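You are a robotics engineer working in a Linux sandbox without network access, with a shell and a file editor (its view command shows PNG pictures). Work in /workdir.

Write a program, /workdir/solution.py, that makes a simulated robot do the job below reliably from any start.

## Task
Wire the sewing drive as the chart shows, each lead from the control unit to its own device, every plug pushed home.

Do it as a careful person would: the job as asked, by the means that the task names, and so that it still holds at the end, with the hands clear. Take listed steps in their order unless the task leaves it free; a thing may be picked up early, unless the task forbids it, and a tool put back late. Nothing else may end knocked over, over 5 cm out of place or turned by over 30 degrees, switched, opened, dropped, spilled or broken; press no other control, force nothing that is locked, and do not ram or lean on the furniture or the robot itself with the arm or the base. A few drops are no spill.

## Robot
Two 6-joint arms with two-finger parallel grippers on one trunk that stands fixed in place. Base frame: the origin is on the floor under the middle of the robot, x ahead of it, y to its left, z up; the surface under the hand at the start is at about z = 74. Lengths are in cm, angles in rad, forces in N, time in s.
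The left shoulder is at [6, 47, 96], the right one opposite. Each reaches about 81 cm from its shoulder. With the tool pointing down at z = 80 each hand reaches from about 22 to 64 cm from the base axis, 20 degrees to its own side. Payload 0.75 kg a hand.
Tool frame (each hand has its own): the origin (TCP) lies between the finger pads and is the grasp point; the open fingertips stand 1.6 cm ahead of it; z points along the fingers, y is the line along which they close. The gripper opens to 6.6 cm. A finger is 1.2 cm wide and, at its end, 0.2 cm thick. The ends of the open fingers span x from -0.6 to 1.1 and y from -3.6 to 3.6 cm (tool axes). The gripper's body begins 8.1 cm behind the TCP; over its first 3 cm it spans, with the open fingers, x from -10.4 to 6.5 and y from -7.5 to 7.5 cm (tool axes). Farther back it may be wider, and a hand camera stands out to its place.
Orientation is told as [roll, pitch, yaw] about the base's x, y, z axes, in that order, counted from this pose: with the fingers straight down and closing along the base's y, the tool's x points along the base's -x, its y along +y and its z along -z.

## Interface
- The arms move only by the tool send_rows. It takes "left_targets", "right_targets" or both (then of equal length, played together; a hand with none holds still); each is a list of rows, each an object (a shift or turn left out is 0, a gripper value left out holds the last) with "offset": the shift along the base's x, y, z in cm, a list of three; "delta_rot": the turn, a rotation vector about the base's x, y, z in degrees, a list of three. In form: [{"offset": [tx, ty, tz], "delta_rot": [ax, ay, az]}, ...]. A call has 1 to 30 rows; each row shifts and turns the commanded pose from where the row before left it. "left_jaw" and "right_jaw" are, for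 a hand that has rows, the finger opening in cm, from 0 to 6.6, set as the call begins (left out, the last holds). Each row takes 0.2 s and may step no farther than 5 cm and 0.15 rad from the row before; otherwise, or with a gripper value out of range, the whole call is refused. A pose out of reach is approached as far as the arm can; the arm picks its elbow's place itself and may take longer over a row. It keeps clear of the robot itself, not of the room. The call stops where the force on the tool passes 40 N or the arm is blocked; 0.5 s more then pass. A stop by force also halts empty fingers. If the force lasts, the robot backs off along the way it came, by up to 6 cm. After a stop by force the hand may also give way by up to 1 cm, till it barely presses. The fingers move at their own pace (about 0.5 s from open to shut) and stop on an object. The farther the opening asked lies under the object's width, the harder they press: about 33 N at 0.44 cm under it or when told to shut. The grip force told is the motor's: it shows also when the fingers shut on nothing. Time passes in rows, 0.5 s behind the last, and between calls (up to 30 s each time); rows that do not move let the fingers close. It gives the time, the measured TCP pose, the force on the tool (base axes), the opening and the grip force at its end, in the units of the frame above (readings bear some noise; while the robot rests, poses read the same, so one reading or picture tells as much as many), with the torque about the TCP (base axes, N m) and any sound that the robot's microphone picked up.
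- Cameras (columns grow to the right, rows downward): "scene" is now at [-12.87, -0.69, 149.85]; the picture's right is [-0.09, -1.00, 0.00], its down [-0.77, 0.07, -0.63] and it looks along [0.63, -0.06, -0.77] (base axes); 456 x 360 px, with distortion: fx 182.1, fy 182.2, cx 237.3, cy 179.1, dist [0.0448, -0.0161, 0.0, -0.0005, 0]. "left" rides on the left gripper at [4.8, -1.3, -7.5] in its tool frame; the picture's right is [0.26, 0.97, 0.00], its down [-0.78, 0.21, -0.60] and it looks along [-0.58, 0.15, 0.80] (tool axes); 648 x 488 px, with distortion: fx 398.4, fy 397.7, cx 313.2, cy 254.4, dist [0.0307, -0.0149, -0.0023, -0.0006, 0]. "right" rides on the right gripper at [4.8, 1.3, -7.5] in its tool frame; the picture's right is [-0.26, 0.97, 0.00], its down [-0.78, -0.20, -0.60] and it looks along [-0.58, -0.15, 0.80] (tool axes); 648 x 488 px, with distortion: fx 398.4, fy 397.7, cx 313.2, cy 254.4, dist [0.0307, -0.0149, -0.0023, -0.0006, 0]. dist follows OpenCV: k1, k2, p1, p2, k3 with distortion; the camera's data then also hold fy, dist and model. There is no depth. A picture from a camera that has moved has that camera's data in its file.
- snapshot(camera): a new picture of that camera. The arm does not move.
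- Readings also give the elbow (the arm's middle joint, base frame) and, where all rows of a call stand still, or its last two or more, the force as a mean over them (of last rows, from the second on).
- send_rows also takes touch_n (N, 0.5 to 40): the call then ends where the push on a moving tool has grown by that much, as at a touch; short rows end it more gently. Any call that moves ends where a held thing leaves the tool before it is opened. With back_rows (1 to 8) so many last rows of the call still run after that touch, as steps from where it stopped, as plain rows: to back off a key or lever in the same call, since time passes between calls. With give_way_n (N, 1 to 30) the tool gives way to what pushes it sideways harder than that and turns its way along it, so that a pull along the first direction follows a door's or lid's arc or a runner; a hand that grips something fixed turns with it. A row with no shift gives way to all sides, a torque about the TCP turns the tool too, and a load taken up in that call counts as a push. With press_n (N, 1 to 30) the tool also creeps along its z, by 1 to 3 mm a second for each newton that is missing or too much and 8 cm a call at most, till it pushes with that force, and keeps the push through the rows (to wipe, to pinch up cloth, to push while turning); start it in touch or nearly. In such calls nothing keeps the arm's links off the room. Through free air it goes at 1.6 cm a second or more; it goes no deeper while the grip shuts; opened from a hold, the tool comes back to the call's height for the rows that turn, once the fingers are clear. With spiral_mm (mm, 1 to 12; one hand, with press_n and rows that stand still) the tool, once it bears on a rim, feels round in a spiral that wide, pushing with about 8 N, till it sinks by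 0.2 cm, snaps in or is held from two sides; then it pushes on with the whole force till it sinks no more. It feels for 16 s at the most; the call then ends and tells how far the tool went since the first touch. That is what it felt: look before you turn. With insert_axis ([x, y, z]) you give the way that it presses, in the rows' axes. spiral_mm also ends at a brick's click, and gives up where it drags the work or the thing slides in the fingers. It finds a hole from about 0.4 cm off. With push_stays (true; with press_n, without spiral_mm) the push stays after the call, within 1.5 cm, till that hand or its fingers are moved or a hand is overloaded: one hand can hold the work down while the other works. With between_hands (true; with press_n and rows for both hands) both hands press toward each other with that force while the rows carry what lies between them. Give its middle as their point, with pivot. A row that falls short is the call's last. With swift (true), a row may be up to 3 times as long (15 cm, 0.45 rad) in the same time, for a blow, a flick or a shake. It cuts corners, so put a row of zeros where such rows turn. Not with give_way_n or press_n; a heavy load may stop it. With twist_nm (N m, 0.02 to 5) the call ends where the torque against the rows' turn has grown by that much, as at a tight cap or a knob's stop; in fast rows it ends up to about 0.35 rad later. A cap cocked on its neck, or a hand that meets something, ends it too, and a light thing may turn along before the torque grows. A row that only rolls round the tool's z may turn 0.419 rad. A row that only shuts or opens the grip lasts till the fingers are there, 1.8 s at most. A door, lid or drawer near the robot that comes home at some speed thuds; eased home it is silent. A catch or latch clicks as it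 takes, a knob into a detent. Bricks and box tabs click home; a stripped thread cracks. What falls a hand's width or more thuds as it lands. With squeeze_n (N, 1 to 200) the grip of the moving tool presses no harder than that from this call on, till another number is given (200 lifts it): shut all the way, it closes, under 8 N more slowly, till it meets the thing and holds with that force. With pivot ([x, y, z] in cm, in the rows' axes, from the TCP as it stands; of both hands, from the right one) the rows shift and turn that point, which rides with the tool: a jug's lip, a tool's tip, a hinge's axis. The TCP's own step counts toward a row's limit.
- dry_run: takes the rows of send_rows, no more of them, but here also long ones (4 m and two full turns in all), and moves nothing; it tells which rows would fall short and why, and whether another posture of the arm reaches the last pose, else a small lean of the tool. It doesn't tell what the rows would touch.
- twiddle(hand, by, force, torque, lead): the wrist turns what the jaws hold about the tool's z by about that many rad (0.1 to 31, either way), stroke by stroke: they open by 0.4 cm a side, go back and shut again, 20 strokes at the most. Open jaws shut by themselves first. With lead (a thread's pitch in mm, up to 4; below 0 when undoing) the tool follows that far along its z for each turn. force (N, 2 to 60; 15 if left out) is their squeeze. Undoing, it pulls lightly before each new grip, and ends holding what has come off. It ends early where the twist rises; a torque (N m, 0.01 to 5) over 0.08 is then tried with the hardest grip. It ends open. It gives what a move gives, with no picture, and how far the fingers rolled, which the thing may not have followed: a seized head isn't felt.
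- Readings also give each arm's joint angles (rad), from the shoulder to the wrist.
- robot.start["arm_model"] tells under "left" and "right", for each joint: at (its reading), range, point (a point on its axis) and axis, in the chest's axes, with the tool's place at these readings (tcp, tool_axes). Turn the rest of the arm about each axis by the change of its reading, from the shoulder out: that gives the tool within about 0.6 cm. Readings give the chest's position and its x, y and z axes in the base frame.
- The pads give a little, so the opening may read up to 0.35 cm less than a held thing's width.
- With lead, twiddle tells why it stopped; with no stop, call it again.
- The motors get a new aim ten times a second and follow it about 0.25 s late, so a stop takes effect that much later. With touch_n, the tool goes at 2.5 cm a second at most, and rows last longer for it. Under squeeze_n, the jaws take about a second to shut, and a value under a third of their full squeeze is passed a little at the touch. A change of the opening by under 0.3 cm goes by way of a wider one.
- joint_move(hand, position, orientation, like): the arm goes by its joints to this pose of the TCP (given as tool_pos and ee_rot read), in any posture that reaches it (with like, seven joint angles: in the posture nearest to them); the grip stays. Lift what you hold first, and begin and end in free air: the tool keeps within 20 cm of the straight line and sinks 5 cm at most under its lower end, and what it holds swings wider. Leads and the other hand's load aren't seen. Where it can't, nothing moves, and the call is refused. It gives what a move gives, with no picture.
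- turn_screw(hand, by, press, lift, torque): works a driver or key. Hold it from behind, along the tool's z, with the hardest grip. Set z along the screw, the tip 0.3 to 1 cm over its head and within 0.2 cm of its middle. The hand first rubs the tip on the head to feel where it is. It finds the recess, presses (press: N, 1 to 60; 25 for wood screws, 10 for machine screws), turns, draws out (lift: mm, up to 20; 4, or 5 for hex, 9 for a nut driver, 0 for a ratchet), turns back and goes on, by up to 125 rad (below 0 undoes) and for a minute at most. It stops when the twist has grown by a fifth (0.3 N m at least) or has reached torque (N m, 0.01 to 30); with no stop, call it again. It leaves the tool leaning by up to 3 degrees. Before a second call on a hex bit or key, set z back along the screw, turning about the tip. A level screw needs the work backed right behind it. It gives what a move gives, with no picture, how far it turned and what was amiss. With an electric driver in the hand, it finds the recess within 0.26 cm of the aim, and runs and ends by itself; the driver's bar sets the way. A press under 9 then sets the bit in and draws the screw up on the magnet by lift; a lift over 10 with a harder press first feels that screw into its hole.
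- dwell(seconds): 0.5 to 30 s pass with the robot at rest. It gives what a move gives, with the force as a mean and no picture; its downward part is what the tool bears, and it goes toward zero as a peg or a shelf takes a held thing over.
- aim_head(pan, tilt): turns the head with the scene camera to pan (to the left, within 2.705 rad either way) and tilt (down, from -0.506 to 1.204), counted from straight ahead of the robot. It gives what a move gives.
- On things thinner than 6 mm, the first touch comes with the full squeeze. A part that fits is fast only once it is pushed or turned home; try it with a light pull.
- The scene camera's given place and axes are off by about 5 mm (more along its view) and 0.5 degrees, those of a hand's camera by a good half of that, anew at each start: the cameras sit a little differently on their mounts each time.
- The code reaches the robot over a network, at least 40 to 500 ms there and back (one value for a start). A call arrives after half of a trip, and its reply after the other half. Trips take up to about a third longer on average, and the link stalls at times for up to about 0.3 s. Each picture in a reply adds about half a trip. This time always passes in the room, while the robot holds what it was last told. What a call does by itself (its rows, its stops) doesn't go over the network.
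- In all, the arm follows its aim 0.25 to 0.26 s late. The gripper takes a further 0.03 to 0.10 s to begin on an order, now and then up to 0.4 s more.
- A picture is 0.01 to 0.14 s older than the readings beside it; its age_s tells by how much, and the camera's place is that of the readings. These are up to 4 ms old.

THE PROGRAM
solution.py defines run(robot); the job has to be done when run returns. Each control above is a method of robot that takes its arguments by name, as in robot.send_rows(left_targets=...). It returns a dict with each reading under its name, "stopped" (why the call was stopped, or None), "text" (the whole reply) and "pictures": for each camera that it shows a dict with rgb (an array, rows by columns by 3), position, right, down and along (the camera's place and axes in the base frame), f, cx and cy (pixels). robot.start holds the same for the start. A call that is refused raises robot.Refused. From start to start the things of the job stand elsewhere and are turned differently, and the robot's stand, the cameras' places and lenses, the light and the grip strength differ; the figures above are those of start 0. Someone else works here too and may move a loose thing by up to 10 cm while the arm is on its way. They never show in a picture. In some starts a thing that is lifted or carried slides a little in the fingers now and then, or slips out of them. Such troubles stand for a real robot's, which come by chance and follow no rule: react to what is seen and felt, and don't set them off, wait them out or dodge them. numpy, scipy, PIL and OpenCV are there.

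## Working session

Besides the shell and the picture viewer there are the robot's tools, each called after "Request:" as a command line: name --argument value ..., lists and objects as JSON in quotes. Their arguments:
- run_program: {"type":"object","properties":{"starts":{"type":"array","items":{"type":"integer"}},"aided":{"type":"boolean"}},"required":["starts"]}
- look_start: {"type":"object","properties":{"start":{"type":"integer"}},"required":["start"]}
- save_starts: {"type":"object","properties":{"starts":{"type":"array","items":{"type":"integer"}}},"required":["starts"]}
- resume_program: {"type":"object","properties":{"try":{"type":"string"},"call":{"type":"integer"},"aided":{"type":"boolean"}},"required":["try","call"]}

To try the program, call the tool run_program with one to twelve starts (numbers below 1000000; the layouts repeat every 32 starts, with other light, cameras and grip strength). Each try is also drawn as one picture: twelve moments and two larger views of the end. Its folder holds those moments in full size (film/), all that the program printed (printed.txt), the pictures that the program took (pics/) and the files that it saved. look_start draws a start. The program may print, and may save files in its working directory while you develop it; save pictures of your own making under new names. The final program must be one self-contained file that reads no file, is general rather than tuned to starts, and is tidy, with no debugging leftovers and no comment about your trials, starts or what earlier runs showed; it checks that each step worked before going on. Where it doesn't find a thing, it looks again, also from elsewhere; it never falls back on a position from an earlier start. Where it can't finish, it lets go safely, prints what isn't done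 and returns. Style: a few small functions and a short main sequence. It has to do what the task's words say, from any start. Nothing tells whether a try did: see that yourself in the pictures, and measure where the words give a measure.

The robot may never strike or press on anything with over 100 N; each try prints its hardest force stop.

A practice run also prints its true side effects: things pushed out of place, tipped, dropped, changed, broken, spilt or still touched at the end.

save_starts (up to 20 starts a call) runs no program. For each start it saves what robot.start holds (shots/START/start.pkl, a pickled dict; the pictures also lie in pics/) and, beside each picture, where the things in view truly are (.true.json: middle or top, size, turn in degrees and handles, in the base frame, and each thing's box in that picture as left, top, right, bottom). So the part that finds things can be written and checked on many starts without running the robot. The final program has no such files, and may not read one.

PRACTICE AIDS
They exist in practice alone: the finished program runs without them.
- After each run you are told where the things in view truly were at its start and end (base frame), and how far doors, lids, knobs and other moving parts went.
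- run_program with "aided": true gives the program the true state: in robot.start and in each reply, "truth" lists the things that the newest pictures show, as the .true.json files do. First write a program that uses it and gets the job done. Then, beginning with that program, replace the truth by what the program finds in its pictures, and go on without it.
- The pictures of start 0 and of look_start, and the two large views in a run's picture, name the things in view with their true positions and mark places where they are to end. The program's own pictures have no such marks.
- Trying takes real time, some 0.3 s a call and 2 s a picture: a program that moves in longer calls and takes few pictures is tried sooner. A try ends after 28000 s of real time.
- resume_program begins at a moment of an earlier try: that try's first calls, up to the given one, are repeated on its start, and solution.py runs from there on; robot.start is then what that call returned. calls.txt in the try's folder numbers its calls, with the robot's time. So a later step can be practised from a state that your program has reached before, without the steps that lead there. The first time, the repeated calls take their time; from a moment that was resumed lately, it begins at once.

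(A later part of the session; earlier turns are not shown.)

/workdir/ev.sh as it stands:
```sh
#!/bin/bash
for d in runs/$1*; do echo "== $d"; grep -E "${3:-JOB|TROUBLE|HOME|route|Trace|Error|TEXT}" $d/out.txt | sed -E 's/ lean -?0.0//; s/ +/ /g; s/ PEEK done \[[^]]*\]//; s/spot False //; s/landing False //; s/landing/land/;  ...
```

```bash
cd /workdir; sed -E 's/ +/ /g; s/; the commanded pose.*//' runs/034_start48/out.txt | awk '$1>=372 && $1<=480' | cut -c1-150 | grep -v look; echo; sed -E 's/ +/ /g; s/; the commanded pose.*//' runs/038_start195/out.txt | awk '$1>=575 && $1<=612' | cut -c1-150
```

```text
374 hold fit True 0.84 [-0.02 0. 0. 0.14 -0.89 -0.44] vs truth [ 0.03 -0.15 0.08] pitch 1.4 yaw 8.9 1.41
381 at rim [-0.05 0.04 0.03 0.18 0.28 -0.3 ] room 0.39 [-7.4 9.6 3.3]
382 push 2.00 [-2.41 0.05 0.16 -0.34 -0.28 0.03] [-11.3 11.6 3.4] None False
383 push 2.00 [-1.99 -0.01 0.15 -0.33 -0.29 0.22] [-13.5 13.3 2.6] None False
384 push 2.00 [-1.88 -0.12 0.05 -0.16 -0.15 -0.03] [-15.2 14.9 3.8] None False
385 push 2.00 [-1.88 -0.17 -0.04 -0.17 -0.04 -0.09] [-15.8 16.4 4. ] None False
386 push 4.32 [-1.82 -0.18 -0.05 -0.06 0.03 -0.06] [-10.8 7.7 2.8] None False
387 push 5.54 [-1.77 -0.21 -0.11 -0.24 0. 0.2 ] [-9.5 4.4 4. ] None False
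388 push 6.78 [-1.2 0.02 0.06 -0.29 -0.56 0.06] [-16.6 13. 2.8] None False
389 push 3.78 [-1.15 -0.06 -0.03 -0.19 -0.43 -0.03] [-18.5 18.3 4.2] None False
390 push 5.04 [-1.14 -0.09 -0.06 -0.26 -0.26 -0.21] [-15.3 11.4 4.8] None False
391 push 7.44 [-1.13 -0.08 -0.07 -0.26 -0.26 -0.15] [-16.6 9.1 4.1] None False
392 push 9.68 [-1.06 -0.1 -0.06 -0.25 -0.31 -0.15] [-17.8 8.2 2.7] None False
393 push 10.39 [-1.02 -0.1 -0.06 -0.24 -0.43 -0.15] [-23.4 13.3 3.8] None False
394 TEXT stopped in row 1 (left hand): the force on the tool passed its limit at 40 N (the readings are from after the stop)
394 push 11.82 [-0.98 -0.19 -0.12 0.06 -0.52 -0.39] [ 2.4 -2.6 1.6] stopped False
395 TEXT stopped in row 3 (left hand): the force on the tool passed its limit at 40 N (the readings are from after the stop)
395 push 8.82 [-0.96 -0.25 -0.2 0.66 -0.06 -0.68] [ 10.1 -10.7 2.3] stopped False
397 hold fit False 0.93 [-0.03 0.06 0.1 0.22 -4.37 1.83] vs truth [ 0.01 0.05 -0.01] pitch -3.9 yaw -2.6 1.36
398 pull 2.00 [-1.05 -0.02 0.11 0.73 -1.34 1.43] [-14.6 17.3 -3.3] None False
399 pull 3.14 [-1.03 -0.01 0.16 0.52 -0.48 1.21] [-5.7 10.2 -3.6] None False
400 pull 5.64 [-1.04 0.02 0.23 0.67 0.24 0.56] [-10.5 18.2 -3.5] None False
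401 pull 7.74 [-1.05 0.02 0.24 0.6 0.64 0.34] [-0.2 8.7 -4.1] None False
402 pull 9.98 [-1.07 0.01 0.27 0.37 0.94 0.04] [ 3.1 7.9 -3.7] None False
403 pull 12.19 [-1.06 0.02 0.26 0.13 1.23 -0.25] [10.3 3.2 -4.4] None False
404 pull 14.69 [-1.08 0.03 0.27 0.01 1.52 -0.36] [14. -0.2 -5. ] None False
405 pull 16.72 [-1.12 0.03 0.24 -0.06 1.75 -0.42] [21.5 -4.2 -5.8] None False
406 pull 18.06 [-3.79 -1.09 0.04 0.32 4.54 -1.77] [ 7.6 -0.7 1. ] None False
411 hold fit True 0.87 [ 0. -0. 0.1 -0.01 -3.13 0.83] vs truth [ 0.02 0.1 -0.12] pitch -6.5 yaw -8.9 1.37
418 at rim [-0.07 0.04 -0.01 0.03 0.12 0.14] room 0.29 [-6.9 6.4 2.7]
419 push 2.00 [-2.67 0.06 0.04 -0.08 -0.39 0.31] [-5.5 4.5 2.8] None False
420 push 2.00 [-2.1 0.05 0.01 -0.18 -0.62 0.43] [-14.1 14.5 2.8] None False
421 push 2.00 [-1.81 0.03 0.03 -0.06 -0.17 0.47] [-18.8 18.1 4.1] None False
422 push 2.00 [-1.82 -0.01 -0.06 0.12 0.11 0.49] [-19.6 19. 5.2] None False
423 push 4.50 [-1.73 -0.05 -0.09 0.17 0.21 0.9 ] [-11. 6.1 4.7] None False
424 push 4.91 [-1.72 -0.05 -0.1 0.23 0.21 0.91] [-23.5 20.3 5. ] None False
425 push 7.13 [-1.47 -0.03 -0.07 0.12 -0.13 0.9 ] [-21.7 16.6 3.7] None False
426 push 4.13 [-1.36 -0.06 -0.1 0.36 -0.08 0.92] [-22.8 19.5 4. ] None False
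427 push 4.00 [-1.34 -0.11 -0.13 0.24 0.09 0.92] [-24. 21.8 7.1] None False
428 push 6.11 [-1.31 -0.12 -0.14 0.3 0.37 1.16] [-12.8 6.6 5.3] None False
429 push 7.64 [-1.28 -0.11 -0.16 0.36 0.25 1.22] [-28.2 22.1 6.1] None False
430 push 9.56 [-1.19 -0.11 -0.19 0.47 0.08 1.34] [-13. 4.4 6.7] None False
431 push 9.64 [-1.18 -0.11 -0.19 0.47 -0.04 1.33] [-22. 13.5 5.9] None False
432 TEXT stopped in row 1 (left hand): the force on the tool passed its limit at 40 N (the readings are from after the stop)
432 push 12.10 [-1.19 -0.17 -0.14 0.53 0.08 1.23] [ 6.5 -6.4 2.5] stopped False
433 push 9.10 [-1.18 -0.08 -0.14 0.77 0.09 1.01] [-26.8 18. 5.1] None False
434 TEXT stopped in row 1 (left hand): the force on the tool passed its limit at 40 N (the readings are from after the stop)
434 push 11.32 [-1.19 -0.13 -0.13 0.88 0.08 0.96] [ 5.1 -2.3 1.6] stopped False
436 hold fit False 0.90 [-0.03 0.01 0.05 0.15 -2.93 0.15] vs truth [ 0.06 0.11 -0.08] pitch -4.5 yaw -5.8 1.37
437 pull 2.00 [-1.28 -0. 0.06 0.71 -1.75 1.5 ] [ 14.3 -13.1 -4.8] None False
438 pull 3.85 [-1.5 0. 0.07 0.54 -0.94 1.06] [10.8 -6.3 -4.2] None False
439 pull 2.00 [-1.6 0.06 0.08 0.43 -0.8 0.72] [ 19.6 -19.1 -4.8] None False
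440 pull 2.00 [-1.68 0.07 0.1 0.37 -0.85 0.48] [ 18.5 -19.7 -4.9] None False
441 pull 2.69 [-1.74 0.07 0.1 0.26 -0.51 0.72] [ 17.9 -17.5 -4.2] None False
442 pull 3.52 [-2.09 -0. 0.07 0.43 0.04 1.01] [13. -9.4 -3.2] None False
443 pull 2.00 [-2.27 0.02 0.06 0.55 -0.02 0.89] [ 18.1 -16.4 -3.2] None False
444 pull 2.00 [-2.52 -0.02 0.04 0.66 -0.08 0.88] [ 18.4 -16.4 -4.5] None False
445 pull 2.00 [-3.78 -0.55 -0.19 0.43 0.35 -0.73] [ 14.2 -16.9 -5. ] None False
447 TROUBLE the yellow plug sits too awkwardly in the fingers
448 put down (-9.0 14.2 0.8 yaw -90)
456 CHECKPOINT cpu 30
456 plugs [('y', '(-14.8 38.7 0.8 yaw 59)', 0.88), ('y', '(-7.8 14.9 0.8 yaw -29)', 0.86), ('w', '(-20.2 -10.2 0.8 yaw 119)', 0.86), ('w', '(-18.1 -7.
456 JOB left yellow cost 3.7 grasp 0.3 -0.10 pitch 35 lean 0.0 from (-14.8 38.7 0.8 yaw 59) spot False landing (-12.0 28.0 0.8 yaw 70) to 8.40
458 hover fit 0.92 [ 0.02 0.03 -0.05 0.02 -1.06 -0.15] roll 0 vs truth [1.99 0.02 0. ] pitch -0.5 yaw 0.1
462 down [ 0.03 0.03 -0.01 -0.02 -0.05 0.05]
463 width 1.38
463 hoist ['(-15.1 37.6 54.1 yaw -109) pitch 95', '(-8.1 38.7 54.1 yaw -109) pitch 95', '(-21.2 2.6 30.0 yaw 70) pitch 65'] [0.36 0.32 0.65]
467 PEEK up [12. -2. 4.] y(-13.5 35.4 55.8 y71 t152) y(-13.2 36.8 8.6 y-96 t3)
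470 PEEK on [-8. 12. -1.] y(-21.2 1.9 29.4 y69 t118) y(-13.3 27.1 0.8 y-112 t86)
473 hold fit False 0.89 [-0.07 0.03 -0.04 -0.11 -0.15 -0.1 ] vs truth [ 1.92 -0.03 -0.02] pitch -0.3 yaw 0.9 1.38
476 hold fit True 0.92 [ 0.01 0. -0.02 -0.01 -0.24 0.43] vs truth [ 1.9 -0.04 -0.05] pitch -0.9 yaw 0.3 1.38

577 at rim [ 0.03 -0.02 -0.01 -0.05 -0.1 0.09] room 0.45 [-13.4 -8.6 2.9]
578 push 2.00 [-2.61 0.03 0.02 0.17 -0.1 -0.03] [-10.4 -4.6 2.2] None False
579 push 2.00 [-2.09 0.08 0.01 0.04 -0.33 -0.32] [-14.4 -7.3 2.3] None False
580 push 2.00 [-1.78 0.12 0.01 -0.1 -0.05 -0.21] [-17.7 -10.7 4.2] None False
581 push 2.00 [-1.74 0.22 -0.08 -0.16 0.29 0.07] [-19.9 -12.8 5.5] None False
582 push 3.44 [-1.73 0.23 -0.1 -0.16 0.29 0.07] [-20.4 -10.8 6. ] None False
583 push 5.69 [-1.53 0.24 -0.1 -0.16 0.12 -0.05] [-20.5 -10. 3.4] None False
584 push 3.36 [-1.44 0.26 -0.11 -0.11 0.06 -0.1 ] [-21. -11.5 6. ] None False
585 push 3.58 [-1.44 0.25 -0.11 -0.23 0.29 -0.05] [-21.3 -12.9 6.9] None False
586 push 5.92 [-1.33 0.26 -0.11 -0.17 0.17 -0.22] [-24.5 -12.9 5. ] None False
587 push 5.84 [-1.26 0.28 -0.13 -0.17 0.06 -0.33] [-13.8 -5.8 4.2] None False
588 push 6.53 [-1.21 0.3 -0.14 -0.11 -0.11 -0.45] [-13.7 -6.2 4.6] None False
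589 push 7.70 [-1.21 0.3 -0.14 -0.11 -0.11 -0.33] [-20.9 -9.1 6. ] None False
590 push 10.20 [-1.18 0.31 -0.15 -0.17 -0.22 -0.45] [-22.5 -10.1 4.9] None False
591 push 11.88 [-1.08 0.32 -0.14 -0.29 -0.4 -0.34] [-33.4 -15.4 7.6] None False
592 TEXT stopped in row 1 (right hand): the force on the tool passed its limit at 40 N (the readings are from after the stop)
592 push 12.09 [-1.01 0.3 -0.17 -0.29 -0.51 -0.22] [ 4. 1.9 -0.4] stopped False
593 TEXT stopped in row 2 (right hand): the force on the tool passed its limit at 40 N (the readings are from after the stop)
593 push 9.09 [-1. 0.3 -0.16 -0.88 -0.23 0.17] [1.5 0.4 0.8] stopped False
595 look right False (-3.5 -4.4 3.9 yaw 179) jump [ 0.02 -0.01 0.02 -0.06 0.09 0.01] rt 727
595 hold fit False 0.72 [-0.17 -0.05 -0.01 -0.11 -9.08 -0.27] vs truth [ 1.91 -0.06 -0.09] pitch -6.8 yaw 2.8 1.38
596 pull 2.00 [-1.23 -0.01 0.3 -1.72 -4.72 -2.85] [-12. -8.5 -7.9] None False
597 pull 3.85 [-1.23 -0.13 0.51 -1.82 -3.15 -1.75] [-10.3 -9.3 -7.4] None False
598 pull 6.35 [-1.25 -0.14 0.51 -1.77 -2.24 -1.12] [-6.1 -5.8 -8. ] None False
599 pull 8.35 [-1.31 -0.15 0.53 -1.87 -1.17 -0.87] [-5.9 -8.5 -6.3] None False
600 pull 9.11 [-1.35 -0.19 0.52 -1.89 -0.95 -0.59] [ 0.3 -5.9 -8.5] None False
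601 pull 10.72 [-1.48 -0.22 0.56 -1.79 -0.72 -0.03] [ 5.9 -1.2 -8.3] None False
602 pull 10.00 [-1.5 -0.24 0.56 -1.74 -0.6 0.02] [10.3 1. -7.8] None False
603 pull 11.94 [-1.54 -0.22 0.56 -1.75 -0.49 0.14] [17.1 5. -8.1] None False
604 pull 13.37 [-1.67 -0.29 0.57 -1.78 -0.21 0.37] [12.5 0.3 -6.9] None False
605 pull 12.71 [-1.71 -0.3 0.57 -1.79 -0.1 0.38] [ 7.5 -1.7 -7.8] None False
606 pull 14.17 [-1.95 -0.24 0.44 -1.44 0.45 0.5 ] [30.2 9.3 -7.1] None False
607 pull 11.17 [-2.07 -0.24 0.46 -1.34 0.63 0.6 ] [17.7 3.5 -7.6] None False
608 pull 10.82 [-2.16 -0.24 0.38 -1.33 0.57 0.89] [28.7 11.1 -7. ] None False
609 pull 11.04 [-5.93 2.57 0.06 -1.67 2.14 5.15] [14.3 10.7 -5.5] None False
611 TROUBLE the green plug sits too awkwardly in the fingers
612 put down (-13.5 -9.9 0.8 yaw 90)
```

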